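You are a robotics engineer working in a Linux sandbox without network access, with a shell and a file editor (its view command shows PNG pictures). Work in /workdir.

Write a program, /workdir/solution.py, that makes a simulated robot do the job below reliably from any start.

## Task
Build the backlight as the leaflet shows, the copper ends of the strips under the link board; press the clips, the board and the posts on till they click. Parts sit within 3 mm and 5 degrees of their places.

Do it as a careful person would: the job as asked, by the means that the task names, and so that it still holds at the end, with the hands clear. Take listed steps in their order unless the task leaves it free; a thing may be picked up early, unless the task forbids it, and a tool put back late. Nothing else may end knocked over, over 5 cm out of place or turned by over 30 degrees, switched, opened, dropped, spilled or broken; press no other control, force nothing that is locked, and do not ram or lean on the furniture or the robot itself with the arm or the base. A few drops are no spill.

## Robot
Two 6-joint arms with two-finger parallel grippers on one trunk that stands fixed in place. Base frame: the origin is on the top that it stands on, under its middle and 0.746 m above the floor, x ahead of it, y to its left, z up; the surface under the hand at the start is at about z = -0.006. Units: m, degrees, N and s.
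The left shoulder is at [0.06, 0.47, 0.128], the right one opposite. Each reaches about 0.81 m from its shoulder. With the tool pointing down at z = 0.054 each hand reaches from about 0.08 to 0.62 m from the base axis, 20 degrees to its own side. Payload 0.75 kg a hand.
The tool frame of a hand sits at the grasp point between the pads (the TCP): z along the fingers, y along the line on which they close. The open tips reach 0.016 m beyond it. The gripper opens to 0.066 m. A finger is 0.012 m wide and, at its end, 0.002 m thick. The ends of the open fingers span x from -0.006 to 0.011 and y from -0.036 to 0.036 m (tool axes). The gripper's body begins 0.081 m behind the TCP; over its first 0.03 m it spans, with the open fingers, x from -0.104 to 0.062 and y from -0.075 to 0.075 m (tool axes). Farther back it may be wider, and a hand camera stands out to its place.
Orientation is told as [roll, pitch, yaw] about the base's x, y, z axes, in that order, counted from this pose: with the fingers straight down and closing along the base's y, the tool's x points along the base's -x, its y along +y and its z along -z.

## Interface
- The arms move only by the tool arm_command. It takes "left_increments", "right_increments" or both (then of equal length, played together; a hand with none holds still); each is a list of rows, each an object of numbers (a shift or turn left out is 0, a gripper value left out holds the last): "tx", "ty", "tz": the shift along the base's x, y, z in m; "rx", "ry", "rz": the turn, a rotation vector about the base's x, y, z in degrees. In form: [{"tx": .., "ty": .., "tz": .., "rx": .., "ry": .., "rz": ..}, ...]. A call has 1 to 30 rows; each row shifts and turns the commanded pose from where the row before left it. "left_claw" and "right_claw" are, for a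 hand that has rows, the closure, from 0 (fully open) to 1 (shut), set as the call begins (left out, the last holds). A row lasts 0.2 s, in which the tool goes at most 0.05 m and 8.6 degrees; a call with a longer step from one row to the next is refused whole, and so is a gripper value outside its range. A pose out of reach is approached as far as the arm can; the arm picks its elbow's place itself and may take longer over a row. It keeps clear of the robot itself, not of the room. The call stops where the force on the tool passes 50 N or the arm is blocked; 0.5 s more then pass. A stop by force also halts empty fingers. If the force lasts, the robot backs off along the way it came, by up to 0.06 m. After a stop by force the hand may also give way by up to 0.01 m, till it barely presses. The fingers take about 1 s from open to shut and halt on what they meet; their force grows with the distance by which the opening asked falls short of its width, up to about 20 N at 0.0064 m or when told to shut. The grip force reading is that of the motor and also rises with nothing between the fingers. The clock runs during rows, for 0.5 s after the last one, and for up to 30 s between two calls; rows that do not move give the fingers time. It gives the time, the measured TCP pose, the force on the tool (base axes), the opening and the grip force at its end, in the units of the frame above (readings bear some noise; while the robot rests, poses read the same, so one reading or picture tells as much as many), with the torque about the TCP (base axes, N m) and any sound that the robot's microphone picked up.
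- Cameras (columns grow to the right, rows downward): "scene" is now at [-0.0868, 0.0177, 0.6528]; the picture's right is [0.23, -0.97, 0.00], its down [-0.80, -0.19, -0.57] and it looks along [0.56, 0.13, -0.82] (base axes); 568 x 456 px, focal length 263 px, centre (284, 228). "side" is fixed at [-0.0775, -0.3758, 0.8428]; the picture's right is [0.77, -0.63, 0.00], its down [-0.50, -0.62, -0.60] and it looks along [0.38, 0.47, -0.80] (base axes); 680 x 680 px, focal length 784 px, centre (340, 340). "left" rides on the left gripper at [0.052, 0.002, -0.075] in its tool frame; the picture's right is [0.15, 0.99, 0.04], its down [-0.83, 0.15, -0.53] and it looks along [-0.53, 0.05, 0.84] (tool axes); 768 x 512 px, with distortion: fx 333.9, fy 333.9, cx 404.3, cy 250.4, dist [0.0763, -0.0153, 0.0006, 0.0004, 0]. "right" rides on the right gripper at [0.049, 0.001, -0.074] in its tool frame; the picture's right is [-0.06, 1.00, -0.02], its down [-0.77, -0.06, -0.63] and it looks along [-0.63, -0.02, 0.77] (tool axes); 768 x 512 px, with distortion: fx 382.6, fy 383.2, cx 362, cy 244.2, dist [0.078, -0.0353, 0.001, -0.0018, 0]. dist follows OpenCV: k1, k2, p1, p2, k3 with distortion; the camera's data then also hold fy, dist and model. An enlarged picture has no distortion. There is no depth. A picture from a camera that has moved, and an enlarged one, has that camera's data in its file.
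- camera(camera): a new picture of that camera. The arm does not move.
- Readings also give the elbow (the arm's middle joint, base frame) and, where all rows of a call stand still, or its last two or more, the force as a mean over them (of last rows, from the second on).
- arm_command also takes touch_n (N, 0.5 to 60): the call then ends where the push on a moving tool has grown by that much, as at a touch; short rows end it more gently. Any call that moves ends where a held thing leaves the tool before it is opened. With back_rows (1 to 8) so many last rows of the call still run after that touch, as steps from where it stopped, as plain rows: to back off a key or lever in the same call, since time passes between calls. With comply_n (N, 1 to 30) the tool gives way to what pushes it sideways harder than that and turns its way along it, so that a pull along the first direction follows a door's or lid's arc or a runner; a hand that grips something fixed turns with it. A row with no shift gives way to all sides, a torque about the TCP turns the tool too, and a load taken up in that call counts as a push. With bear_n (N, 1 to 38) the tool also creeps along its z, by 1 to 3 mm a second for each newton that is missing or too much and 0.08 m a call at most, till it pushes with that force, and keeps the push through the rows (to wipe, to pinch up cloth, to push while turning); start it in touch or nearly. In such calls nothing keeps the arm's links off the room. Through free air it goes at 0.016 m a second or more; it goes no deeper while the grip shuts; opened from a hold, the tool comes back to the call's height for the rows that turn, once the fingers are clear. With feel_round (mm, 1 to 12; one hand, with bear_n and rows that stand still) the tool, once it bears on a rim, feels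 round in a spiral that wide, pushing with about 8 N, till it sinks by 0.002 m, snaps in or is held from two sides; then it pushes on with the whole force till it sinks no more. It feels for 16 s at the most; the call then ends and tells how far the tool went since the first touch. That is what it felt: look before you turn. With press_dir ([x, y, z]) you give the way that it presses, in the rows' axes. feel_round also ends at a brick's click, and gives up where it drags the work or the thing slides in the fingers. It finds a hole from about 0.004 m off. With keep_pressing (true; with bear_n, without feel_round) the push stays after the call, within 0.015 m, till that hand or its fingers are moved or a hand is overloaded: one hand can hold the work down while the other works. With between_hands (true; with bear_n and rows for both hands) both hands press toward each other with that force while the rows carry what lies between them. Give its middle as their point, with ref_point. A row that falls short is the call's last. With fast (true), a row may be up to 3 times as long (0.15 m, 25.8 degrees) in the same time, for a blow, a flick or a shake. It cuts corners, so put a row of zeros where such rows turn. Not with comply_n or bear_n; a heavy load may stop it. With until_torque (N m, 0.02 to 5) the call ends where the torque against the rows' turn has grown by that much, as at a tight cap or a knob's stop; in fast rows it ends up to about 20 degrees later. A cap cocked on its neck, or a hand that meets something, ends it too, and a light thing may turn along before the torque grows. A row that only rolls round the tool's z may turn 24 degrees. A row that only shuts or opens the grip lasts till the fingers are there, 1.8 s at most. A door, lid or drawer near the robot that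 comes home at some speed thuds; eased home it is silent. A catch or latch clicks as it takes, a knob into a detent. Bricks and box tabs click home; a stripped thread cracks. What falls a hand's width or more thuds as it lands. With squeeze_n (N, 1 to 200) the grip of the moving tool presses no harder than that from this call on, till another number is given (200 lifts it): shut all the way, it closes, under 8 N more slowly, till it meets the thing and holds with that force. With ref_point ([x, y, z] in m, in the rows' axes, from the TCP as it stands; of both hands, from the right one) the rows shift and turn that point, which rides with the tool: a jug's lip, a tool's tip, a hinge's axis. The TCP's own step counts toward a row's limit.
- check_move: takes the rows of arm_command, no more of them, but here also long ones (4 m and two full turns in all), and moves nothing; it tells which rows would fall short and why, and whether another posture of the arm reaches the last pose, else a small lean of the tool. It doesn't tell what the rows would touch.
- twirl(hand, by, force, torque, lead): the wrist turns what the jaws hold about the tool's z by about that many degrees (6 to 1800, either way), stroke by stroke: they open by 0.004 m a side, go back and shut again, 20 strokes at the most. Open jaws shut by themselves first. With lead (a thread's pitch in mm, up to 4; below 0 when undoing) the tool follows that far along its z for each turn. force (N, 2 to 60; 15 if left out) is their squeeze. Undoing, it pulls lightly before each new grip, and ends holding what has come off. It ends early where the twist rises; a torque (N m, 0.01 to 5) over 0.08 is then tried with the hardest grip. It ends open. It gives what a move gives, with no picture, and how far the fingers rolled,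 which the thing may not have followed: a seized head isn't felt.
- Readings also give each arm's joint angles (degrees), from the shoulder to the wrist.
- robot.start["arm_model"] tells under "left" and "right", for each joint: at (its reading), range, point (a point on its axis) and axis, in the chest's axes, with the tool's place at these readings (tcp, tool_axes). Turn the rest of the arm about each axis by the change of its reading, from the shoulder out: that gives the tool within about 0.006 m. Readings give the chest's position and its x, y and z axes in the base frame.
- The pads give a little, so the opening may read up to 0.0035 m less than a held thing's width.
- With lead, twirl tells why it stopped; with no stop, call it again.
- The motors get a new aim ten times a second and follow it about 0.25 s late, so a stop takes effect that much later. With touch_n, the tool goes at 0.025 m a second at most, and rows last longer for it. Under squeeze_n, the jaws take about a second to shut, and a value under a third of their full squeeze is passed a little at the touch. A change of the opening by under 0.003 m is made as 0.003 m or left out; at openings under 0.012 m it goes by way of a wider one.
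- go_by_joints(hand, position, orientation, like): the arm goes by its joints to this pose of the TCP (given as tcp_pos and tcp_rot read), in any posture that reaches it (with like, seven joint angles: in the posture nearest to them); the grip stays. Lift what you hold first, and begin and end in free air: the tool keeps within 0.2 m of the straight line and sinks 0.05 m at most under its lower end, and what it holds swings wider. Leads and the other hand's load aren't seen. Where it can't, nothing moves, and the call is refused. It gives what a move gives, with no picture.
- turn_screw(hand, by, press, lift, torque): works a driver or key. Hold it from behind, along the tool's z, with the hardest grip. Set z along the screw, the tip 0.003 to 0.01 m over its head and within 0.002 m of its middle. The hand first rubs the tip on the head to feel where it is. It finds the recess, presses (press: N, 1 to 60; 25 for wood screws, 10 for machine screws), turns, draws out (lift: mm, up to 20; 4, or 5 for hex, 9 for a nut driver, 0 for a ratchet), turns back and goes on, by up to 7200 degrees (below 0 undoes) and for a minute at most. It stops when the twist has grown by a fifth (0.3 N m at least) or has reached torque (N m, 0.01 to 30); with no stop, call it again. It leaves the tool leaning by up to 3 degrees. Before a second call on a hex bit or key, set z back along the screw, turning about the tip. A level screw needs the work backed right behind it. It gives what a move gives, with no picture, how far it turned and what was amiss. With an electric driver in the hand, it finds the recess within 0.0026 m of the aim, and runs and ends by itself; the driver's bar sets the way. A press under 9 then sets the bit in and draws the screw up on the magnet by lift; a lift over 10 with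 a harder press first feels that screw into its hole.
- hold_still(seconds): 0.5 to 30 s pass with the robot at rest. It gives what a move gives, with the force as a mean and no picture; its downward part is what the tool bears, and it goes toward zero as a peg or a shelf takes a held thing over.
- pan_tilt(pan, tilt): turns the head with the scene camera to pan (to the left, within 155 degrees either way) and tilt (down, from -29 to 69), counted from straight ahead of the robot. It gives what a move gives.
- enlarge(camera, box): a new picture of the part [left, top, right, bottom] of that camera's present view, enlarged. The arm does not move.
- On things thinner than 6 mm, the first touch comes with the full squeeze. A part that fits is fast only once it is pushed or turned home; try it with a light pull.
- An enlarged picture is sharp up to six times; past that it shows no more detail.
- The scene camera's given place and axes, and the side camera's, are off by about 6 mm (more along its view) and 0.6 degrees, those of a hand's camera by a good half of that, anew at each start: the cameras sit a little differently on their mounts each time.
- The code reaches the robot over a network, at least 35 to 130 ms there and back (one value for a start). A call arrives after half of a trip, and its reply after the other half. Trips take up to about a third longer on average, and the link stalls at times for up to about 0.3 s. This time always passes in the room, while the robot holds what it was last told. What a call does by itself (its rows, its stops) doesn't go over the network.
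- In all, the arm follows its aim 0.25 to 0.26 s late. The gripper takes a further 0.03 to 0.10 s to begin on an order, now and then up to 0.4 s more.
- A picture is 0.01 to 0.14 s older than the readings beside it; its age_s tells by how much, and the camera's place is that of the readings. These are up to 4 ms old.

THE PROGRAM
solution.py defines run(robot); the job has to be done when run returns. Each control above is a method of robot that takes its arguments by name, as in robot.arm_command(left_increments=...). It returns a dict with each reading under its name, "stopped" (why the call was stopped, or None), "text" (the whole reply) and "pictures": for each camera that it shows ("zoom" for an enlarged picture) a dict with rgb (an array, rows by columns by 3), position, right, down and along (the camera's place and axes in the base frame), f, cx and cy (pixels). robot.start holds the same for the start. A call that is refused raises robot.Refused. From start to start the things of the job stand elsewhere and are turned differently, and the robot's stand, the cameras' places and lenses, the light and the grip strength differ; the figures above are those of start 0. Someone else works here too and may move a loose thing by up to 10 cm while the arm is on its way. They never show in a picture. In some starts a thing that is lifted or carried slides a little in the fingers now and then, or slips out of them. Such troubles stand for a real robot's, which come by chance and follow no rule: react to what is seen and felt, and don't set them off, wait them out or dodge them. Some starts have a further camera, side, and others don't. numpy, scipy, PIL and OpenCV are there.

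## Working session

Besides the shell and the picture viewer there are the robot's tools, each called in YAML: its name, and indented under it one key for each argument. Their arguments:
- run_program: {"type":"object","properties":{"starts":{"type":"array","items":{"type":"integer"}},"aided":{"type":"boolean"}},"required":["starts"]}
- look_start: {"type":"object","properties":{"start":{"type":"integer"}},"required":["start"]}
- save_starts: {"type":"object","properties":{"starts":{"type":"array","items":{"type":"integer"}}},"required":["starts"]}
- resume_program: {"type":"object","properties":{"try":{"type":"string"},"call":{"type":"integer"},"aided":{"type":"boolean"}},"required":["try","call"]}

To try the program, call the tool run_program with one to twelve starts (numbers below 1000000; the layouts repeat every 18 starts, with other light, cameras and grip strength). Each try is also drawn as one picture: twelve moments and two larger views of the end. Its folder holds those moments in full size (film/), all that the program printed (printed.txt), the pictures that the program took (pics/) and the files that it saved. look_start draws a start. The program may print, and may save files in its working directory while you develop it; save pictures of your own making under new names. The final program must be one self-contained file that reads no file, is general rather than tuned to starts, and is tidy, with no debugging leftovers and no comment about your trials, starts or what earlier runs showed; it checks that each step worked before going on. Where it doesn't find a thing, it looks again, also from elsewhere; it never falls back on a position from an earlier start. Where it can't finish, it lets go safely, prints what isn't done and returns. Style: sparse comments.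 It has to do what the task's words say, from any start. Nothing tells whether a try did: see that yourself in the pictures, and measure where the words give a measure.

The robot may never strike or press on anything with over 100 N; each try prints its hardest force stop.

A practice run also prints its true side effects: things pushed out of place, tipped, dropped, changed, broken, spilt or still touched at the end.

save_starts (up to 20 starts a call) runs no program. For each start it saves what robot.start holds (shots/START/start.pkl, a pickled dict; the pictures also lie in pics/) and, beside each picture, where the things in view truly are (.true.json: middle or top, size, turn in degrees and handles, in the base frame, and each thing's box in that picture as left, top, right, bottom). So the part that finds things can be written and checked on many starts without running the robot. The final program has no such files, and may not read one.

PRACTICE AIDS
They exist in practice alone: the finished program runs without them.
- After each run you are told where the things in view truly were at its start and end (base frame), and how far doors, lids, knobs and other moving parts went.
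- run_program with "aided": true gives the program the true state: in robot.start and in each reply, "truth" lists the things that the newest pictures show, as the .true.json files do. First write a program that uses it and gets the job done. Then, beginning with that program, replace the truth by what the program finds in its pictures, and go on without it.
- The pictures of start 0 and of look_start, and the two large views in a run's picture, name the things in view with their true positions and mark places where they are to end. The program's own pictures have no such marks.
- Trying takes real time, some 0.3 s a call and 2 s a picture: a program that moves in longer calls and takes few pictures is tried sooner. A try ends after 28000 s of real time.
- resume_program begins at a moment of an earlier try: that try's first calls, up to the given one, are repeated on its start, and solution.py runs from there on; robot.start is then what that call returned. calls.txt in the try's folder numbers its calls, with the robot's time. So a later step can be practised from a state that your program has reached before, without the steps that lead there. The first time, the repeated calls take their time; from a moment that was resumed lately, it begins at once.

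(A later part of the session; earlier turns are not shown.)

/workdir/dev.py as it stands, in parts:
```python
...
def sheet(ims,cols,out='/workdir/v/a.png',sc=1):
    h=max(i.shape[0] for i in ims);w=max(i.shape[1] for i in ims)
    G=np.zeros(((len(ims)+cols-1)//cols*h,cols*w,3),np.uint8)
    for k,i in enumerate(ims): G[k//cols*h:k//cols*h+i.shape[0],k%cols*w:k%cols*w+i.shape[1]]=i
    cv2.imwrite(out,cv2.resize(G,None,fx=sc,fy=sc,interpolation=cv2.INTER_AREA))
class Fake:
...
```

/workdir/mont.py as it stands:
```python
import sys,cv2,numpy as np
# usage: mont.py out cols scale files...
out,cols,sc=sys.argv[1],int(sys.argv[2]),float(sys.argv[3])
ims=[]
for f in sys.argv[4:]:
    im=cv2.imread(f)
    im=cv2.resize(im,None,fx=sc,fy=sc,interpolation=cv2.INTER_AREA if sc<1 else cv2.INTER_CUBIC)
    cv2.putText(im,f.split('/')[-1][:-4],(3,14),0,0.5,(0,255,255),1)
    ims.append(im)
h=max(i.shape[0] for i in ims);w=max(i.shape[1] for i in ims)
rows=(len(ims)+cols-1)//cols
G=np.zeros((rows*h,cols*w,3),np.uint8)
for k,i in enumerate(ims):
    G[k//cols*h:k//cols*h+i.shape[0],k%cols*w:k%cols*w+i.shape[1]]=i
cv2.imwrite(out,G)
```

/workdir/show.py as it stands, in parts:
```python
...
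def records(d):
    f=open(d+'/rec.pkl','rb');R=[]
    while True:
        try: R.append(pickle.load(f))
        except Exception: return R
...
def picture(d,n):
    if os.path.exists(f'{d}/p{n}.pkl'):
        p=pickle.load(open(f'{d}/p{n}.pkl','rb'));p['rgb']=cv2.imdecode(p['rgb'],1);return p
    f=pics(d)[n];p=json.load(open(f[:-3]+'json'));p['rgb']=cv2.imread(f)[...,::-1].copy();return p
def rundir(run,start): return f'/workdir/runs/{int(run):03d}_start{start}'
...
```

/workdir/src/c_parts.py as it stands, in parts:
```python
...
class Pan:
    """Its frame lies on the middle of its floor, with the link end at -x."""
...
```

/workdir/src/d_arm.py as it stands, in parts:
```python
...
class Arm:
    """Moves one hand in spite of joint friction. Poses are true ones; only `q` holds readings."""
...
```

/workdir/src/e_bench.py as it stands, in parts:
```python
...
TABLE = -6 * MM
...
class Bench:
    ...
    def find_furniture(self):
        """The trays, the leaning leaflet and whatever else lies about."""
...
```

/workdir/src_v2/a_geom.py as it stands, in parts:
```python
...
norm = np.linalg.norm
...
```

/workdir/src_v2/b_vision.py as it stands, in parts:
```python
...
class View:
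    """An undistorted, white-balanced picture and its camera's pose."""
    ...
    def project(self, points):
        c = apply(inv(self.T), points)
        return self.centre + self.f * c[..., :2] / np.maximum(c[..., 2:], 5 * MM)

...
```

```bash
cd /workdir && sed -n '/ 396 STEP/,/ 456 /p' runs/012_start25/log.txt | grep -v "TEXT\|search\|marks" | cut -c1-130 | head -52; ls runs/012_start22/film; python3 mont.py v/a.png 3 1 runs/012_start22/film/*1[01]*.png runs/012_start25/film/*1[01]*.png runs/012_start25/film/*09*.png runs/012_start22/film/*09*.png
```

```text
 727 396 STEP board 0 fit left [445.1 97.5] pitch -16 q [-50.0 47.0 61.0 12.0 59.0 -51.0] seat 9
 727 396    vantage [4.8 -0.0 -1.4] strain 0.0
 735 399    hold [-0.1 0.0 -0.1][-0.5 0.1 0.1] 0.77 0.77
 735 399    outline approach x 1.00 [0.1 0.9 0.5][0.4 0.3 -0.1]
 735 399    bare True
 735 399    vantage [-1.0 0.0 0.3] strain 0.0
 739 401    settled 1 [-0.3 -0.9 -0.9][-0.2 -0.4 0.0]
 739 402    hold [0.1 -0.0 -0.2][-0.0 -0.4 0.0] 0.79 0.79
 739 402    outline aim x 0.98 [-0.2 0.0 -0.1][0.1 0.1 0.0]
 739 402    outline aim x 0.99 [0.2 -0.1 -0.3][-0.0 -0.0 0.0]
 741 403    settled 1 [-0.8 0.8 1.6][0.5 -0.4 -0.1]
 744 405    settled 2 [-0.1 -0.1 -0.4][0.3 -0.4 0.0]
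 745 406    sink [-0.6 -0.0 9.5][0.5 -0.2 0.1] F [-3.9 2.7 2.0] w26.5
 747 407    sink [-1.0 -0.1 5.9][0.5 -0.2 -0.2] F [0.8 -0.5 2.4] w26.5
 748 408    sink [-0.9 -0.2 1.9][0.6 -0.4 -0.1] F [-3.4 2.9 2.7] w26.5
 750 409    sink [-0.7 -0.5 1.9][0.6 -0.5 -0.0] F [-2.3 -0.6 5.5] w26.5
 750 409    engaged True [-0.7 -0.5 1.9][0.6 -0.5 -0.0] F [-2.3 -0.6 5.5] w26.5
 751 410    bear 3 [-1.2 -0.3 1.7][0.6 -0.7 -0.0] F [1.4 -1.1 8.4] w26.5
 753 411    bear 8 [-1.4 -0.1 1.7][0.4 -1.0 -0.2] F [5.7 -5.7 12.7] w26.5
 754 412    bear 13 [-1.4 -0.1 1.6][0.2 -1.2 -0.4] F [3.5 -4.6 16.6] w26.5
 755 413    bear 18 [-1.6 -0.1 1.1][-0.0 -1.4 -0.3] F [6.6 -5.9 21.7] w26.5
 757 414    bear 23 [-2.1 -0.1 -0.9][-0.2 -1.4 -0.5] F [4.6 -3.1 21.3] w26.5
 758 415    bear 0 [-2.3 0.3 -0.2][-0.3 -1.5 -0.4] F [3.1 -3.4 2.8] w26.5
 762 417 FITTED board True False
 762 417 STEP board 0 secure - pitch 0
 763 418    vantage [5.0 0.0 0.0] strain 0.3
 769 420    outline approach x 0.96 [0.1 0.8 1.0][-0.2 0.0 -0.2]
 769 420    bare False
 769 420    outline is_seated board 0.86 [-1.3 -0.0 -0.5][0.4 -0.6 0.1]
 769 420   seated True
 776 425    settled 3 [0.2 -0.0 -1.2][-0.3 0.1 -0.1]
 779 427    sink [-2.4 2.2 -5.1][0.6 1.0 0.0] F [-4.3 4.4 0.1] w29.6
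 780 428    bear 3 [-2.9 3.9 -8.8][0.7 1.2 0.1] F [0.1 0.8 2.8] w29.9
 782 429    bear 8 [-3.0 4.0 -9.0][0.5 1.2 0.1] F [6.5 -5.8 14.2] w29.9
 783 430    bear 13 [-3.1 4.1 -9.0][0.1 0.9 0.2] F [1.7 -0.2 14.6] w29.9
 784 431    bear 18 [-3.1 4.2 -9.1][-0.2 0.7 0.3] F [1.7 -1.9 18.5] w30.3
 786 432    bear 23 [-3.1 4.2 -9.2][-0.5 0.6 0.4] F [8.8 -7.7 26.2] w30.3
 787 433    bear 28 [-3.1 4.4 -9.4][-0.9 0.6 0.6] F [3.2 -2.3 27.1] w30.3
 789 434    bear 33 [-3.1 4.1 -9.4][-1.2 0.5 0.7] F [7.3 -6.5 33.1] w30.3
 790 435    bear 38 [-3.2 4.2 -9.6][-1.6 0.5 0.9] F [12.5 -10.0 44.5] w30.3
 791 436    bear 0 [-2.8 5.2 -8.2][-1.5 0.5 1.0] F [1.0 0.2 0.8] w29.9
 794 438 SETBACK the board does not click ['add', 'secure']
 800 440    outline survey x 1.00 [-0.2 0.0 0.2][-0.2 -0.1 -0.0]
 800 444 SURVEY scale 1.059 [308.0 104.4] p0(383,-139)85 p1(223,-278)81 p1(406,-116)80 p1(351,-228)80 p1(261,-224)73
 800 444 STEP board 0 secure - pitch 0
 803 445    vantage [5.0 0.0 0.0] strain 0.4
 807 447    outline approach x 0.94 [-0.6 1.0 0.9][-0.4 -0.0 -0.0]
 807 447    bare False
 807 447    outline is_seated board 0.84 [-1.0 -0.0 -0.7][0.4 -0.4 0.2]
 807 447   seated True
 813 451    settled 2 [0.4 0.1 0.0][-0.3 0.2 -0.0]
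 816 453    sink [-0.1 -0.4 4.4][-0.5 0.3 -0.0] F [-1.0 0.7 0.5] w29.9
00_0s.png
01_36s.png
02_81s.png
03_136s.png
04_189s.png
05_265s.png
06_367s.png
07_508s.png
08_661s.png
09_820s.png
10_961s.png
11_1070s.png
```

```bash
cd /workdir && python3 show.py 12 25 417-421 444-448 c=2 && cp v/a.png v/b.png; sed -n '/ 572 STEP/,/ 614 /p' runs/012_start18/log.txt | grep -v "TEXT\|search\|marks" | cut -c1-130
```

```text
 948 572 STEP post 0 fit right [209.3 29.9] pitch 0 q [74.0 51.0 57.0 -2.0 71.0 -149.0] seat 14
 948 572    vantage [5.0 0.0 -0.0] strain 0.0
 958 575    hold [0.0 -0.2 -0.1][-0.4 0.0 0.0] 0.66 0.69
 958 575    outline approach x 1.00 [0.8 1.4 0.3][-0.1 -0.3 0.0]
 958 575    bare True
 960 576    settled 0 [0.5 -0.9 1.2][-0.5 0.1 0.4]
 960 577    hold [-0.1 0.1 -0.0][-0.4 0.1 -0.0] 0.78 0.78
 960 577    outline aim x 1.00 [0.2 0.0 -0.0][-0.0 -0.0 -0.0]
 962 578    settled 1 [0.1 -0.4 -1.3][-0.3 -0.0 -0.0]
 966 581    settled 3 [0.1 0.0 -0.5][-0.2 0.1 0.1]
 968 582    sink [-0.5 -0.4 3.9][-0.5 0.2 -0.1] F [-0.9 -1.4 1.4] w13.6
 969 583    sink [0.1 -0.2 1.2][-0.7 0.1 -0.0] F [-1.8 -5.0 4.1] w13.6
 969 583    engaged True [0.1 -0.2 1.2][-0.7 0.1 -0.0] F [-1.8 -5.0 4.1] w13.6
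 970 584    bear 3 [0.1 -0.3 1.1][-0.6 -0.0 0.1] F [1.8 6.6 9.1] w13.6
 972 585    bear 8 [0.0 -0.3 1.1][-0.5 -0.0 0.0] F [1.7 4.7 13.0] w13.6
 973 586    bear 13 [0.0 -0.5 1.1][-0.4 -0.1 0.0] F [0.6 5.5 16.0] w13.6
 975 587    bear 18 [-0.1 -0.6 1.0][-0.1 -0.1 0.0] F [0.3 4.0 19.6] w13.6
 976 588    bear 23 [-1.3 -1.9 -4.2][-0.4 -0.1 0.0] F [0.7 4.8 20.7] w13.1
 977 589    bear 0 [-1.4 -1.8 -4.2][-0.4 -0.1 0.1] F [-0.1 2.5 3.4] w12.9
 980 591 FITTED post True False
 980 591 STEP post 0 secure - pitch 0
 981 592    vantage [4.5 -0.0 2.1] strain 0.0
 984 594    outline approach x 0.99 [0.1 0.1 -0.4][-0.2 0.1 -0.3]
 984 594    bare False
 984 594    outline is_seated post 0.89 [-0.5 -0.1 -0.3][0.0 -0.1 -0.0]
 984 594   seated True
 992 599    settled 3 [0.3 0.4 -0.0][0.2 -0.2 0.0]
 994 601    sink [0.5 0.1 3.7][-0.0 -0.5 0.3] F [-1.1 -3.1 5.8] w10.0
 996 602    bear 3 [0.6 0.0 3.5][-0.0 -0.5 0.4] F [-0.1 -0.2 7.8] w10.2
 997 603    bear 8 [0.4 -0.2 3.2][-0.1 -0.7 0.7] F [0.2 0.6 12.4] w10.4
 998 604    bear 13 [0.2 -0.3 3.1][-0.2 -0.7 1.0] F [0.3 2.6 16.2] w10.5
1000 605    bear 18 [0.2 -0.4 3.0][-0.2 -0.7 0.9] F [0.5 4.0 19.8] w10.5
1001 606    bear 23 [-0.1 -0.6 2.8][-0.2 -0.7 1.0] F [0.3 3.3 24.2] w10.9
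1002 607    bear 28 [-0.1 -0.7 2.5][-0.1 -0.7 0.8] F [0.1 4.2 28.2] w10.9
1004 608    bear 33 [-0.1 -0.7 2.5][-0.1 -0.7 0.9] F [1.2 6.5 35.6] w10.9
1005 609    bear 38 [-0.0 -0.7 2.3][-0.1 -0.7 1.0] F [2.9 5.6 39.3] w11.1
1006 610    bear 43 [-0.0 -0.7 2.3][-0.1 -0.7 1.0] F [1.0 6.8 44.1] w11.1
1008 611    bear 0 [0.2 -0.5 3.3][-0.0 -0.9 1.3] F [0.4 2.5 1.1] w10.9
1010 613 SETBACK the post does not click ['add', 'secure']
```

View /workdir/v/b.png

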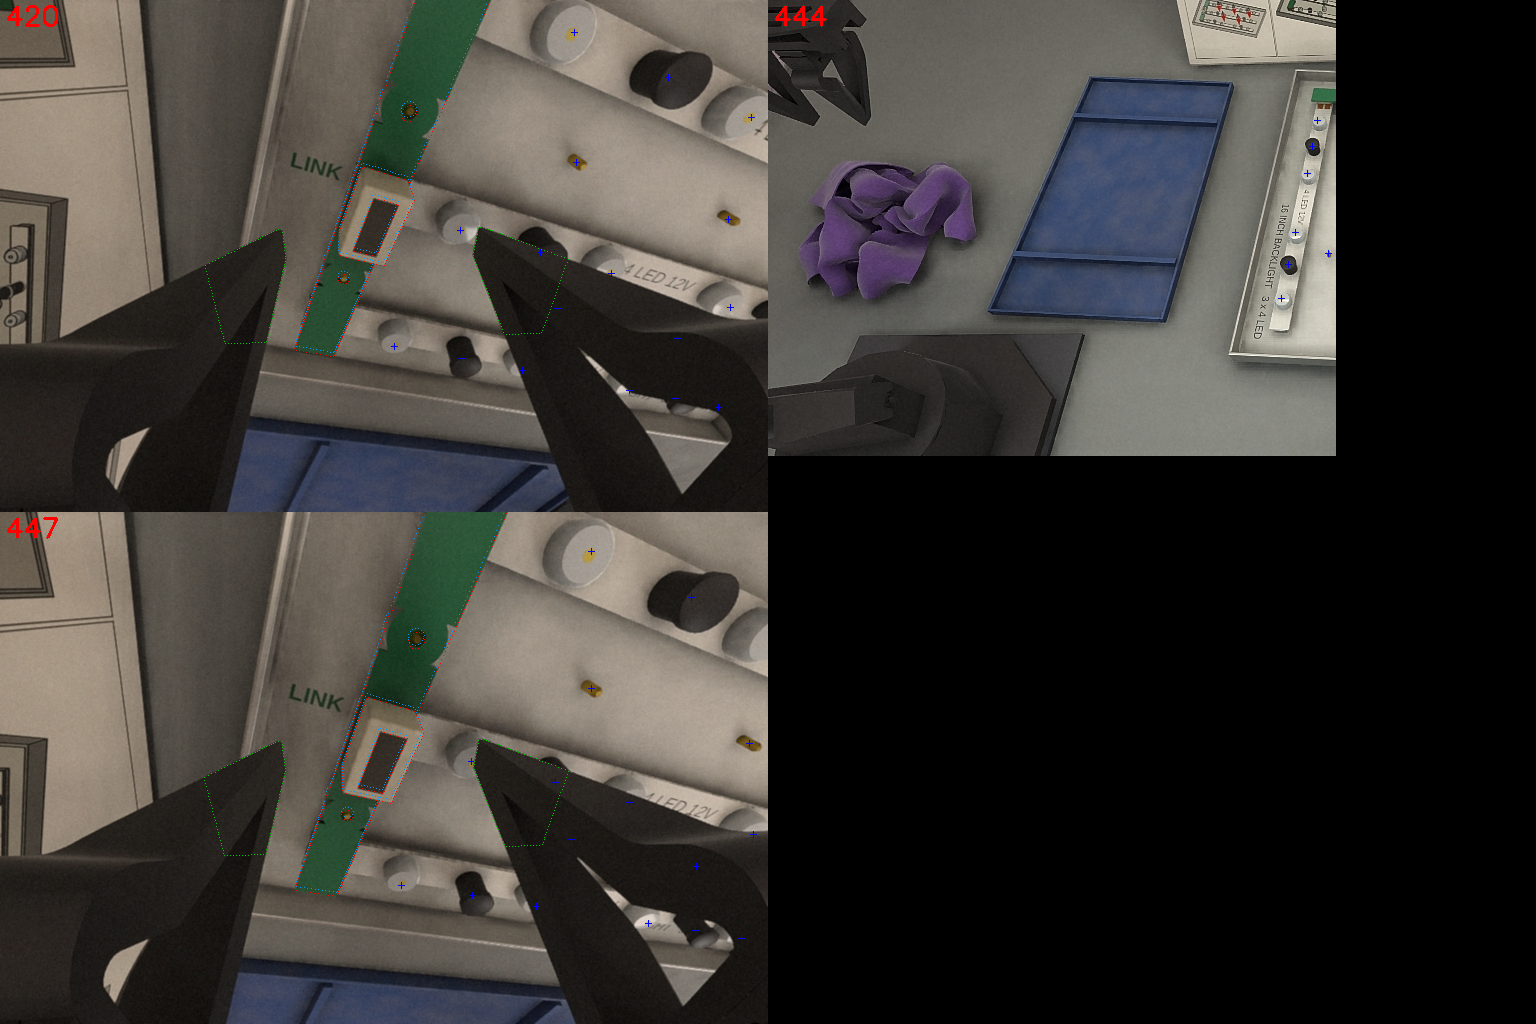

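```bash
cd /workdir && g(){ awk -v a=$2 -v b=$3 '$2>=a && $2<=b' runs/012_start$1/log.txt | grep -v "TEXT\|marks\|outline survey" | cut -c1-170; }; echo 21; g 21 474 546 | grep -v "sink\|bear\|hold\|vantage\|bare\|approach\|aim"; echo 26; g 26 165 182;  grep SURVEY runs/012_start26/log.txt | cut -c1-150 | sed -n '1p;5,9p'; echo 23; g 23 640 660
```

```text
21
 833 478 FITTED post True True
 833 478 STEP post 1 take right [376.9 -331.4] pitch 32 q [6.0 26.0 109.0 40.0 55.0 58.0] 
 846 482    search post 0.83 [-0.2 0.2 0.0][-0.0 -0.0 -7.0]
 846 482    outline inspect post 0.96 [0.1 0.5 0.5][0.4 -1.3 -0.4]
 849 483    settled 0 [0.7 -1.2 1.0][-0.1 -0.0 -0.1]
 850 484    settled 1 [1.3 -0.9 4.4][0.2 -0.4 -0.0]
 852 485 SETBACK the fingers cannot get at the post ['add', 'take']
 857 491 SURVEY scale 0.972 [331.0 93.4] p1(377,-321)78 p1(495,-233)58
 857 491 STEP post 1 take right [380.1 -331.6] pitch 42 q [1.0 30.0 108.0 49.0 61.0 48.0] 
 869 494    search post 0.82 [-2.2 0.2 0.0][-0.0 -0.0 -7.0]
 869 494    outline inspect post 0.96 [-0.4 -0.4 0.6][0.3 -0.5 -0.4]
 873 496    settled 1 [0.6 -0.7 0.1][0.2 0.1 -0.1]
 874 497    settled 1 [1.4 -1.2 5.1][0.4 -0.8 -0.2]
 876 498 SETBACK the fingers cannot get at the post ['add', 'take']
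 881 504 SURVEY scale 0.972 [331.0 93.4] p1(495,-233)60 p1(497,804)54
 881 504 STEP post 1 take right [485.9 -231.5] pitch 32 q [40.0 36.0 91.0 -43.0 38.0 -91.0] 
 893 508    search post 0.75 [-3.0 0.0 0.0][0.0 0.0 0.0]
 893 508    outline inspect post 0.92 [-1.0 -0.2 0.6][0.2 0.2 -0.6]
 896 509    settled 0 [-0.7 0.9 1.0][-0.1 0.3 -0.1]
 897 510    settled 1 [0.9 -0.4 0.6][0.2 -0.2 -0.2]
 898 511   took w-1.0 True
 898 511 STEP post 1 put right [123.5 -44.2] pitch -47 q [65.0 29.0 113.0 87.0 36.0 -125.0] 
 907 513    settled 1 [-0.9 0.4 0.1][-0.2 -0.0 -0.1]
 912 517 STEP post 0 take left [122.3 -36.9] pitch 0 q [-84.0 48.0 62.0 3.0 69.0 -85.0] 
 927 522    search post 0.53 [3.0 -2.0 0.0][0.0 0.0 0.0]
 927 522    search post 0.56 [-3.6 -1.2 -6.8][119.3 -15.7 -119.3]
 927 522    outline inspect post 0.91 [0.6 0.6 -0.4][0.1 0.1 0.2]
 931 524    settled 1 [-0.1 -0.5 -0.1][-0.2 0.5 0.1]
 934 526    settled 2 [0.4 -1.2 -0.9][0.1 0.4 -0.1]
 935 527   took w-1.2 True
 935 527 STEP post 0 fit left [364.0 69.4] pitch 0 q [-54.0 47.0 64.0 3.0 69.0 -20.0] seat 12
 939 529    search post 0.41 [8.4 0.4 0.0][0.0 -0.0 21.0]
 943 531    settled 1 [-0.5 0.5 0.1][-0.6 -0.2 -0.0]
 943 532    search post 0.37 [4.8 -3.9 0.0][-0.0 -0.0 7.0]
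 945 533    settled 1 [-0.6 -0.9 -2.4][0.1 0.2 -0.2]
 947 535    settled 2 [-0.2 -0.3 -0.7][0.2 -0.0 0.2]
 950 537    engaged True [0.4 -0.2 0.7][0.8 0.3 -0.0] F [-2.9 3.9 0.6] w12.4
 959 543 FITTED post True True
 959 543 STEP post 1 take left [495.8 803.8] pitch -22 q [37.0 44.0 73.0 -2.0 41.0 10.0] 
 970 545 SETBACK stopped in row 26 (left hand): the force on the tool passed its limit at 59 N (the readings are from after the stop); the commanded pose is now the measu
26
 273 165    bear 13 [0.2 -0.2 -0.3][-0.8 0.1 0.1] F [2.1 4.3 15.7] w13.7
 275 166    bear 0 [0.4 -0.4 -0.3][-0.8 0.1 -0.0] F [-2.1 -4.2 -1.8] w13.7
 278 168 FITTED clip True True
 278 168 STEP clip 0 take right [262.1 -191.0] pitch 0 q [54.0 22.0 107.0 -2.0 49.0 -36.0] 
 284 171    search clip 0.40 [3.0 1.0 0.0][0.0 0.0 0.0]
 284 171    search clip 0.40 [-4.9 3.1 -7.7][119.3 -15.7 -119.3]
 284 171 SETBACK the clip is not where it was seen ['add', 'take', 'inspect']
 289 177 SURVEY scale 1.022 [308.5 86.3] b0(323,-265)81 p1(317,-152)82 c0(248,-170)82 c0(328,-206)81 c0(299,-221)80 c0(214,-235)78 p1(232,-281)76 p1(235,-98)76 p1(438,-16
 289 177 STEP clip 0 take right [249.7 -167.2] pitch 0 q [58.0 24.0 104.0 -1.0 50.0 -18.0] 
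 297 180    search clip 0.48 [3.0 2.0 0.0][0.0 0.0 0.0]
 297 180    search clip 0.48 [-4.9 4.1 -7.7][119.3 -15.7 -119.3]
 297 180 SETBACK the clip is not where it was seen ['add', 'take', 'inspect']
  79  52 SURVEY scale 1.022 [309.0 85.9] s0(369,381)82 s0(388,435)82 s0(383,326)81 b0(324,-265)80 c0(353,-172)82 p1(318,-151)82 c0(262,-193)82 c0(249,
 326 204 SURVEY scale 1.022 [308.5 86.2] b0(323,-265)81 p1(317,-151)82 c0(213,-235)78 p1(232,-281)77 p1(235,-98)76 p1(438,-167)76 p1(457,-131)73 c0(26
 383 238 SURVEY scale 1.022 [308.3 86.1] b0(323,-265)80 p1(232,-275)79 p1(317,-152)78 p1(235,-98)76 p1(457,-131)74 p1(442,-168)73 c0(247,-169)81 c0(32
 398 247 SURVEY scale 1.022 [308.4 86.1] b0(323,-265)81 p1(317,-152)81 p1(232,-276)79 p1(235,-98)76 p1(457,-131)74 p1(442,-168)73 c0(328,-206)81 c0(29
 411 256 SURVEY scale 1.022 [308.4 86.1] b0(323,-265)80 p1(232,-276)79 p1(317,-152)78 p1(235,-98)76 p1(457,-131)74 p1(442,-168)73 c0(298,-221)80 c0(26
 423 265 SURVEY scale 1.022 [308.4 86.1] b0(323,-265)80 p1(317,-152)81 p1(232,-276)79 p1(235,-98)76 p1(457,-131)74 p1(442,-168)73 c0(261,-193)81 c0(24
23
1088 640    bear 23 [-0.3 -0.1 0.2][0.7 0.3 0.1] F [-0.3 0.7 23.0] w12.2
1089 641    bear 0 [-0.5 -0.6 0.4][0.6 0.4 0.1] F [-0.2 -0.5 0.4] w12.2
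1092 643 FITTED post True True
1092 643 STEP post 0 take left [410.0 340.5] pitch 0 q [-20.0 26.0 99.0 -2.0 54.0 -111.0] 
1107 648    search post 0.58 [-13.0 -1.0 0.0][0.0 0.0 0.0]
1107 648    search post 0.69 [-20.6 0.8 -6.8][119.3 -15.7 -119.3]
1107 648 SETBACK the post is not where it was seen ['add', 'take', 'inspect']
1112 654 SURVEY scale 0.970 [257.3 60.6] p1(499,804)56
1112 654 STEP post 1 take left [498.0 804.0] pitch -22 q [39.0 46.0 69.0 -15.0 45.0 32.0] 
1121 656 SETBACK stopped in row 11 (left hand): the force on the tool passed its limit at 59 N (the readings are from after the stop); the commanded pose is now the measu
```

```bash
cd /workdir && python3 show.py 12 21 482 494 501 504 c=4 s=0.62; cp v/a.png v/1.png; python3 show.py 12 26 171 180 189 232 c=4 s=0.62; cp v/a.png v/2.png; python3 show.py 12 23 429 648 651 654 c=4 s=0.62; cp v/a.png v/3.png;  python3 show.py 12 28 141 223 526-531 676-681 c=4 s=0.62; cp v/a.png v/4.png; python3 mont.py v/a.png 1 1 v/1.png v/2.png v/3.png v/4.png; grep -n "STEP post\|SETB" runs/012_start23/log.txt | head -12 | cut -c1-140; awk '$2>=425 && $2<=438' runs/012_start23/log.txt | cut -c1-150|grep -v "TEXT\|marks\|outline survey"
```

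```text
397: 607 363 STEP post 0 take right [297.1 -249.2] pitch 0 q [41.0 17.0 114.0 4.0 48.0 38.0] 
403: 621 370 STEP post 0 fit right [281.2 -39.8] pitch 0 q [60.0 42.0 73.0 4.0 64.0 136.0] seat 14
427: 649 388 STEP post 0 secure - pitch 0
450: 681 411 STEP post 1 take left [233.9 -167.9] pitch -42 q [-71.0 58.0 55.0 -30.0 30.0 39.0] 
456: 702 419 STEP post 1 put left [405.9 336.8] pitch 33 q [-10.0 42.0 81.0 -23.0 84.0 -33.0] 
459: 723 426 STEP post 0 take left [400.4 332.7] pitch 0 q [-22.0 26.0 101.0 -2.0 53.0 -37.0] 
461: 728 429 SETBACK the post is not where it was seen ['add', 'take', 'inspect']
465: 732 435 STEP post 0 take left [412.2 339.7] pitch 0 q [-20.0 27.0 99.0 -2.0 54.0 -66.0] 
467: 739 438 SETBACK the post is not where it was seen ['add', 'take', 'inspect']
471: 742 444 STEP post 1 take right [294.6 -159.8] pitch 22 q [54.0 39.0 82.0 -3.0 79.0 -21.0] 
477: 760 452 STEP post 1 put right [437.9 -456.1] pitch -46 q [-23.0 28.0 115.0 71.0 51.0 -138.0] 
480: 773 458 STEP post 0 take right [444.4 -450.0] pitch 0 q [0.0 27.0 100.0 4.0 52.0 -2.0] 
 723 426 STEP post 0 take left [400.4 332.7] pitch 0 q [-22.0 26.0 101.0 -2.0 53.0 -37.0] 
 728 429    search post 0.82 [3.0 2.0 0.0][0.0 0.0 0.0]
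 728 429 SETBACK the post is not where it was seen ['add', 'take', 'inspect']
 732 435 SURVEY scale 0.970 [257.7 61.6] p0(410,337)83 p1(292,-167)80 p1(190,-136)74 p1(407,-223)65
 732 435 STEP post 0 take left [412.2 339.7] pitch 0 q [-20.0 27.0 99.0 -2.0 54.0 -66.0] 
 739 438    search post 0.72 [-11.0 -2.0 0.0][0.0 0.0 0.0]
 739 438 SETBACK the post is not where it was seen ['add', 'take', 'inspect']
```

View /workdir/v/a.png

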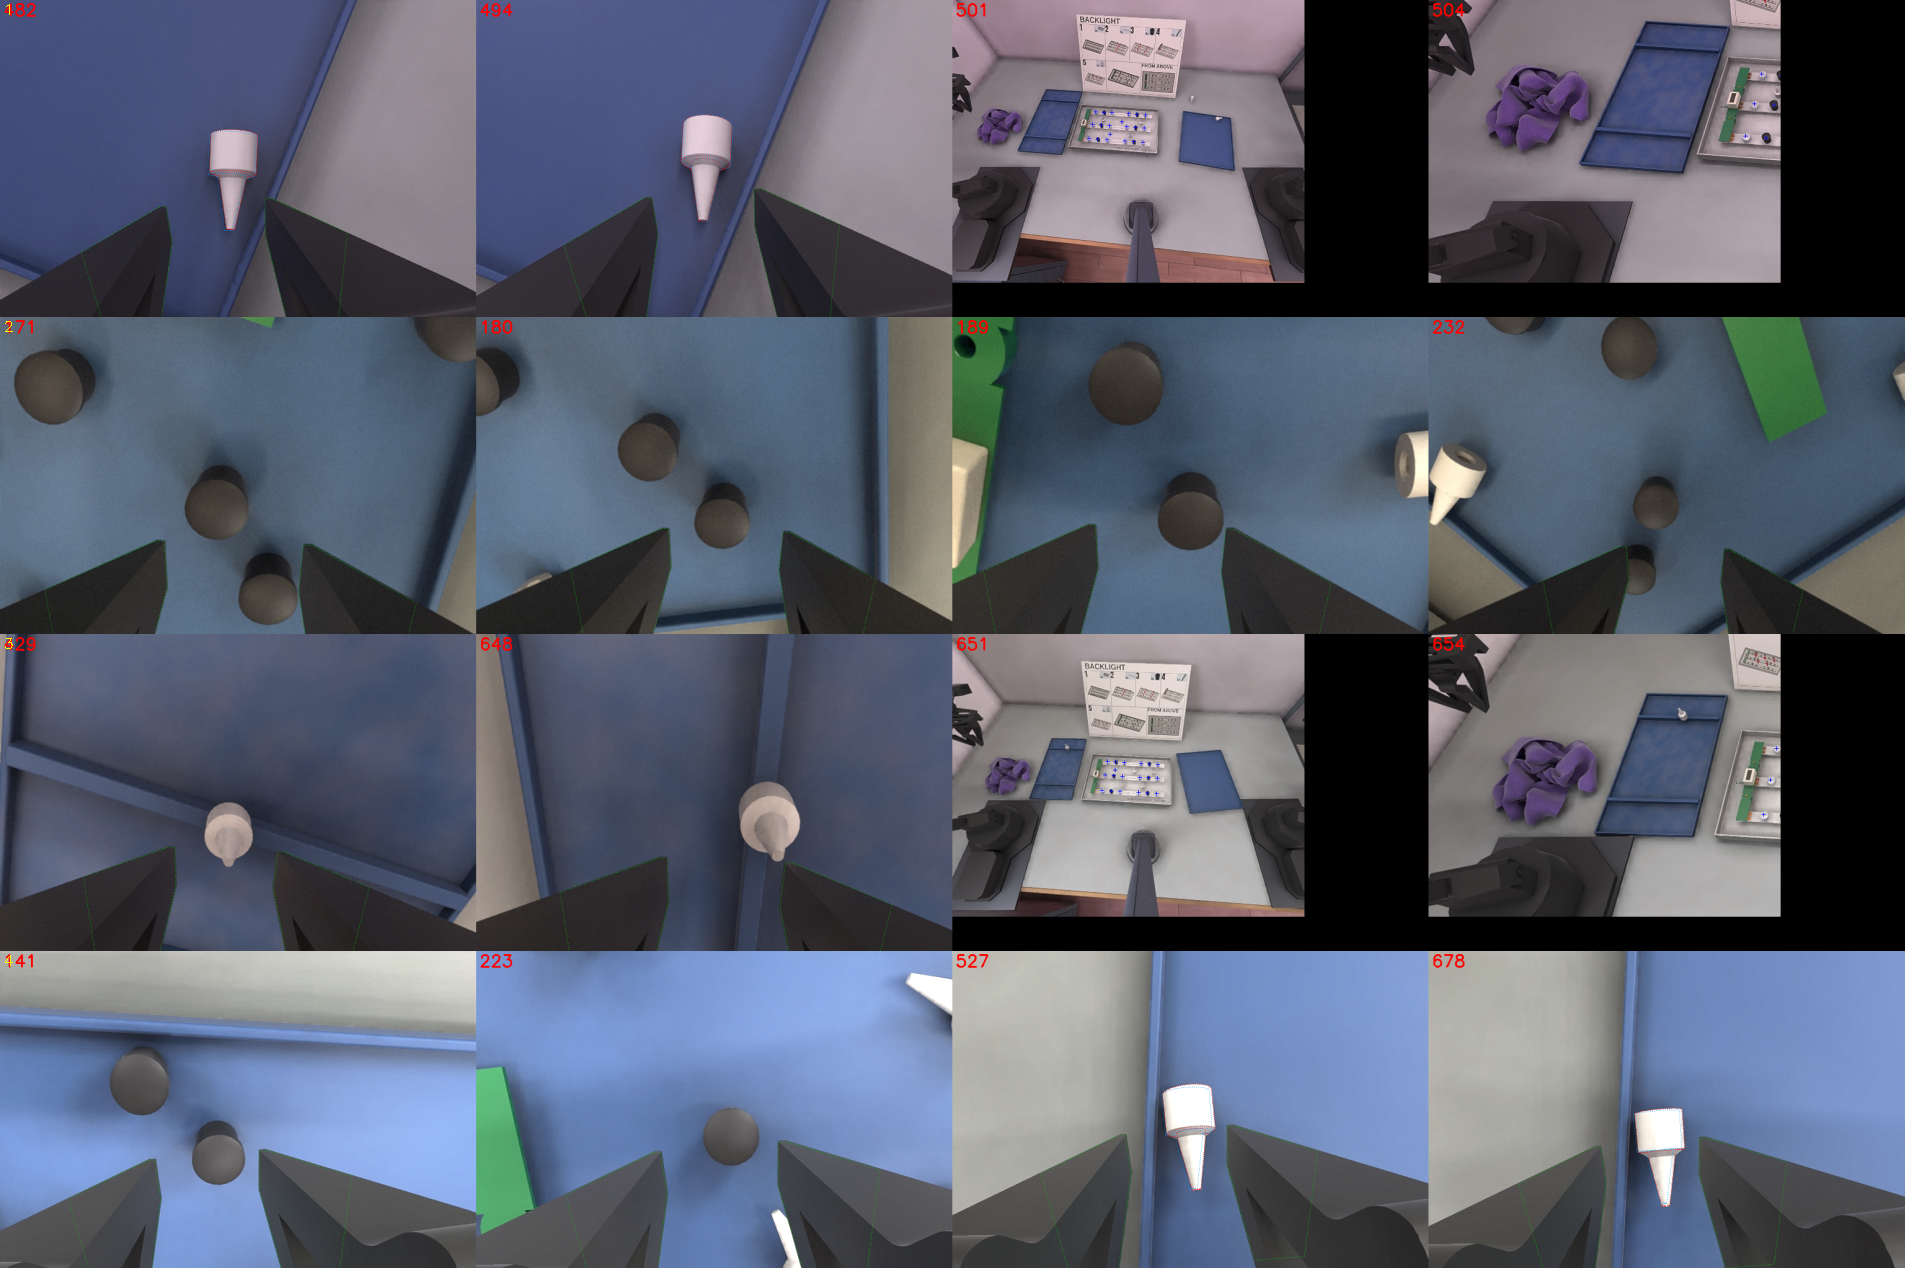

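```bash
cd /workdir && cat > g.sh <<'EOF'
awk -v a=$3 -v b=$4 '$2>=a && $2<=b' runs/$(printf %03d $1)_start$2/log.txt | grep -v "TEXT\|marks\|outline survey\|vantage\|bare" | cut -c1-${5:-150}
EOF
sh g.sh 12 19 328 446 | grep "STEP\|SETB\|settled\|outline\|took"; sh g.sh 12 25 190 197; sh g.sh 12 29 304 320|grep -v SURV; python3 show.py 12 19 329-334 356-361 398-403 406 c=4 s=0.62; cp v/a.png v/1.png; python3 show.py 12 25 192-197 c=4 s=0.62; cp v/a.png v/2.png; python3 show.py 12 29 137 306-311 320 173 c=4 s=0.62; cp v/a.png v/3.png; python3 mont.py v/a.png 1 1 v/1.png v/2.png v/3.png
```

```text
 585 330    outline inspect board 0.89 [-0.0 -0.4 0.3][-0.0 0.4 0.0]
 588 332    settled 0 [-0.2 0.7 -0.0][-0.2 -0.2 -0.3]
 590 333    settled 1 [0.5 3.7 12.4][0.2 -0.2 0.0]
 591 334 SETBACK the fingers cannot get at the board ['add', 'take']
 596 340 STEP board 1 take right [249.5 -161.1] pitch 0 q [58.0 25.0 103.0 -1.0 51.0 154.0] 
 615 343    outline inspect board 0.84 [0.1 0.1 -0.0][0.0 1.2 -0.2]
 619 345    settled 0 [-0.1 0.8 1.3][0.4 -0.1 -0.1]
 620 346    settled 1 [0.3 3.7 12.2][0.7 -0.1 0.0]
 622 347 SETBACK the fingers cannot get at the board ['add', 'take']
 626 353 STEP board 1 take left [250.0 -150.8] pitch 21 q [-71.0 65.0 36.0 -12.0 58.0 -156.0] 
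 648 356    outline inspect board 0.73 [0.0 -0.2 -0.1][0.2 -0.5 -0.4]
 653 359    settled 1 [0.6 -1.1 2.9][-0.3 -0.3 -0.3]
 654 360    settled 1 [1.5 -3.7 14.6][-2.0 -0.2 0.1]
 656 361 SETBACK the fingers cannot get at the board ['add', 'take']
 698 392 STEP board 1 take left [248.8 -161.7] pitch -32 q [-70.0 61.0 46.0 -19.0 43.0 30.0] 
 720 396    outline inspect board 0.64 [0.4 -0.7 0.3][-0.6 -2.3 -0.6]
 729 402    settled 4 [1.2 -2.0 3.7][-0.1 0.5 0.2]
 729 402    settled 0 [1.6 4.9 14.7][-0.1 0.5 0.2]
 731 403 SETBACK the fingers cannot get at the board ['add', 'take']
 737 409 STEP board 1 take right [254.6 -171.8] pitch -22 q [50.0 17.0 119.0 26.0 29.0 -57.0] 
 754 412    outline inspect board 0.73 [-0.6 -0.1 0.9][-0.0 -1.4 -0.4]
 759 415    settled 1 [0.3 -0.4 -0.4][0.3 -0.2 0.5]
 762 417    settled 2 [0.5 0.5 -0.1][-0.4 0.0 0.1]
 763 418   took w-1.3 True
 763 418 STEP board 1 put right [119.6 37.0] pitch -16 q [78.0 55.0 52.0 13.0 80.0 -118.0] 
 779 421    settled 2 [-0.2 -1.2 -2.7][-0.5 0.4 0.3]
 784 424 STEP board 1 take left [125.5 38.6] pitch -41 q [-64.0 42.0 88.0 -47.0 67.0 123.0] 
 804 430    outline inspect board 0.87 [-0.7 0.2 -0.5][-0.8 -4.9 -0.3]
 808 432    settled 0 [0.3 0.4 -0.0][-0.1 0.0 0.1]
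 809 433    settled 1 [-0.1 0.3 -0.4][0.1 0.0 -0.2]
 810 434   took w-1.3 True
 810 434 STEP board 1 put left [419.7 339.5] pitch 42 q [-4.0 44.0 81.0 -32.0 85.0 -40.0] 
 823 437    settled 1 [-1.3 -3.9 3.0][-0.8 0.3 -0.7]
 827 440 STEP board 0 take left [414.3 334.1] pitch 0 q [-20.0 26.0 100.0 -2.0 53.0 -68.0] 
 832 443    outline inspect board 0.88 [0.8 -0.8 -4.4][3.6 -3.5 1.0]
 835 445    settled 0 [-0.9 0.5 -0.5][0.2 0.3 -0.0]
 836 446    settled 1 [0.7 -0.1 1.0][0.3 0.6 -0.0]
 323 190    search clip 0.85 [2.0 -1.0 0.0][0.0 0.0 0.0]
 323 190    outline inspect clip 0.99 [-0.3 0.3 1.1][0.3 0.0 1.5]
 326 191    settled 0 [-1.3 -0.0 -0.9][0.0 0.4 0.0]
 333 196    settled 5 [0.9 1.1 3.1][0.8 -0.7 0.1]
 335 197 SETBACK the fingers cannot get at the clip ['add', 'take']
 484 305 FITTED clip True True
 484 305 STEP clip 0 take right [190.0 -195.7] pitch 0 q [65.0 16.0 116.0 -2.0 47.0 -27.0] 
 489 308    search clip 0.50 [0.0 1.0 0.0][0.0 0.0 0.0]
 489 308    search clip 0.53 [4.5 -10.0 -7.3][119.3 -15.7 -119.3]
 489 308    outline inspect clip 0.75 [-0.2 0.2 -0.3][-0.1 0.1 0.7]
 492 309    settled 0 [-0.6 -0.4 -0.4][-0.1 0.1 -0.0]
 493 310    settled 1 [-0.1 0.7 10.0][0.0 0.1 -0.1]
 495 311 SETBACK the fingers cannot get at the clip ['add', 'take']
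 500 317 STEP clip 0 take right [201.1 -210.8] pitch -14 q [52.0 14.0 120.0 20.0 44.0 -100.0] 
 510 320    search clip 0.33 [6.0 -6.0 0.0][0.0 0.0 0.0]
 510 320    search clip 0.44 [-11.2 -3.9 0.0][0.0 -0.0 -135.0]
 510 320 SETBACK the clip is not where it was seen ['add', 'take', 'inspect']Traceback (most recent call last):
  File "/workdir/show.py", line 35, in <module>
    sheet(ims,int(opt.get('c',min(len(ims),2))),sc=float(opt.get('s',1)))
    ~~~~~^^^^^^^^^^^^^^^^^^^^^^^^^^^^^^^^^^^^^^^^^^^^^^^^^^^^^^^^^^^^^^^^
  File "/workdir/dev.py", line 12, in sheet
    h=max(i.shape[0] for i in ims);w=max(i.shape[1] for i in ims)
ValueError: max() iterable argument is empty
```

View /workdir/v/a.png

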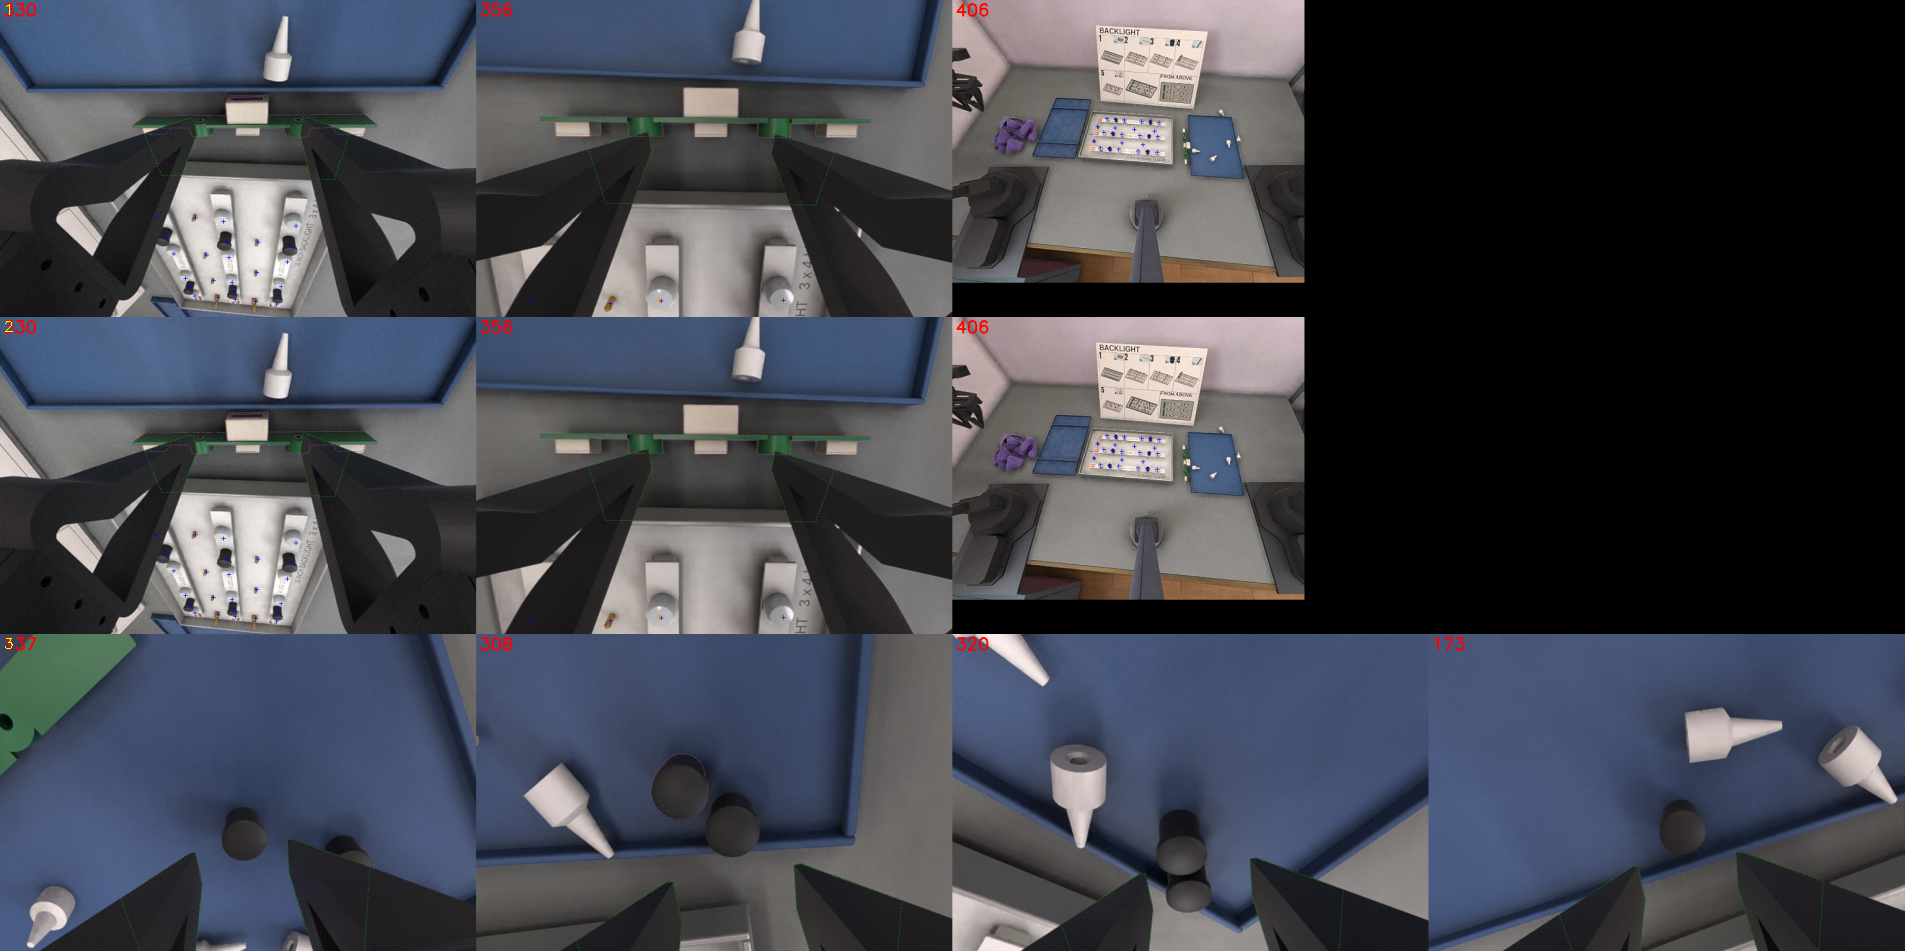

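```bash
cd /workdir && cat > t15.py <<'EOF'
# tray geometry: crossbars
from show import *
ims=[]
for s in (18,20,23,25,26,28):
    d=rundir(12,s);R=[r for r in records(d) if r['what']=='scene' and 'survey' in r['where']]
    r=R[-1];p=picture(d,r['n']);v=View(p,r['cam']);sc=r['scale']
    X,Y=np.meshgrid(np.arange(.52,.16,-.001),np.arange(.58,.2,-.001),indexing='ij');uv=v.project(np.dstack([X,Y,0*X+TABLE+.012])).astype(np.float32)
    ims.append(cv2.remap(p['rgb'][...,::-1].copy(),uv[...,0],uv[...,1],1))
    r=R[-4];p=picture(d,r['n']);f=Fake(s%18,[p]);B=Bench(f,[Arm(f,'left'),Arm(f,'right')]);B.wide=v;B.lift=r['lift'];B.pan=Pan(sc,r['pan']);B.find_furniture()
    for t in B.trays:
        print(s,'%.2f'%sc,t.mean(0),norm(t-np.roll(t,1,0),axis=1)[:2]/sc)
        cv2.polylines(ims[-1],[np.int32(np.c_[580-t[:,1],520-t[:,0]])],True,(0,0,255))
sheet(ims,3,sc=1.2)
EOF
python3 t15.py
```

```text
18 1.07 [337.6 -201.6] [175.3 255.1]
18 1.07 [354.5 385.4] [280.6 146.8]
20 0.94 [324.7 439.6] [313.8 183.1]
20 0.94 [350.6 -172.3] [288.6 223.3]
23 0.97 [260.0 -250.2] [269.4 203.3]
23 0.97 [318.2 347.3] [161.3 299.0]
25 1.06 [335.4 382.6] [170.0 296.6]
25 1.06 [365.2 -180.4] [234.6 188.1]
26 1.02 [331.2 -225.5] [176.4 257.3]
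26 1.02 [391.9 378.7] [175.7 276.8]
28 0.98 [347.8 445.6] [175.2 332.4]
28 0.98 [392.5 -137.1] [259.6 213.9]
```

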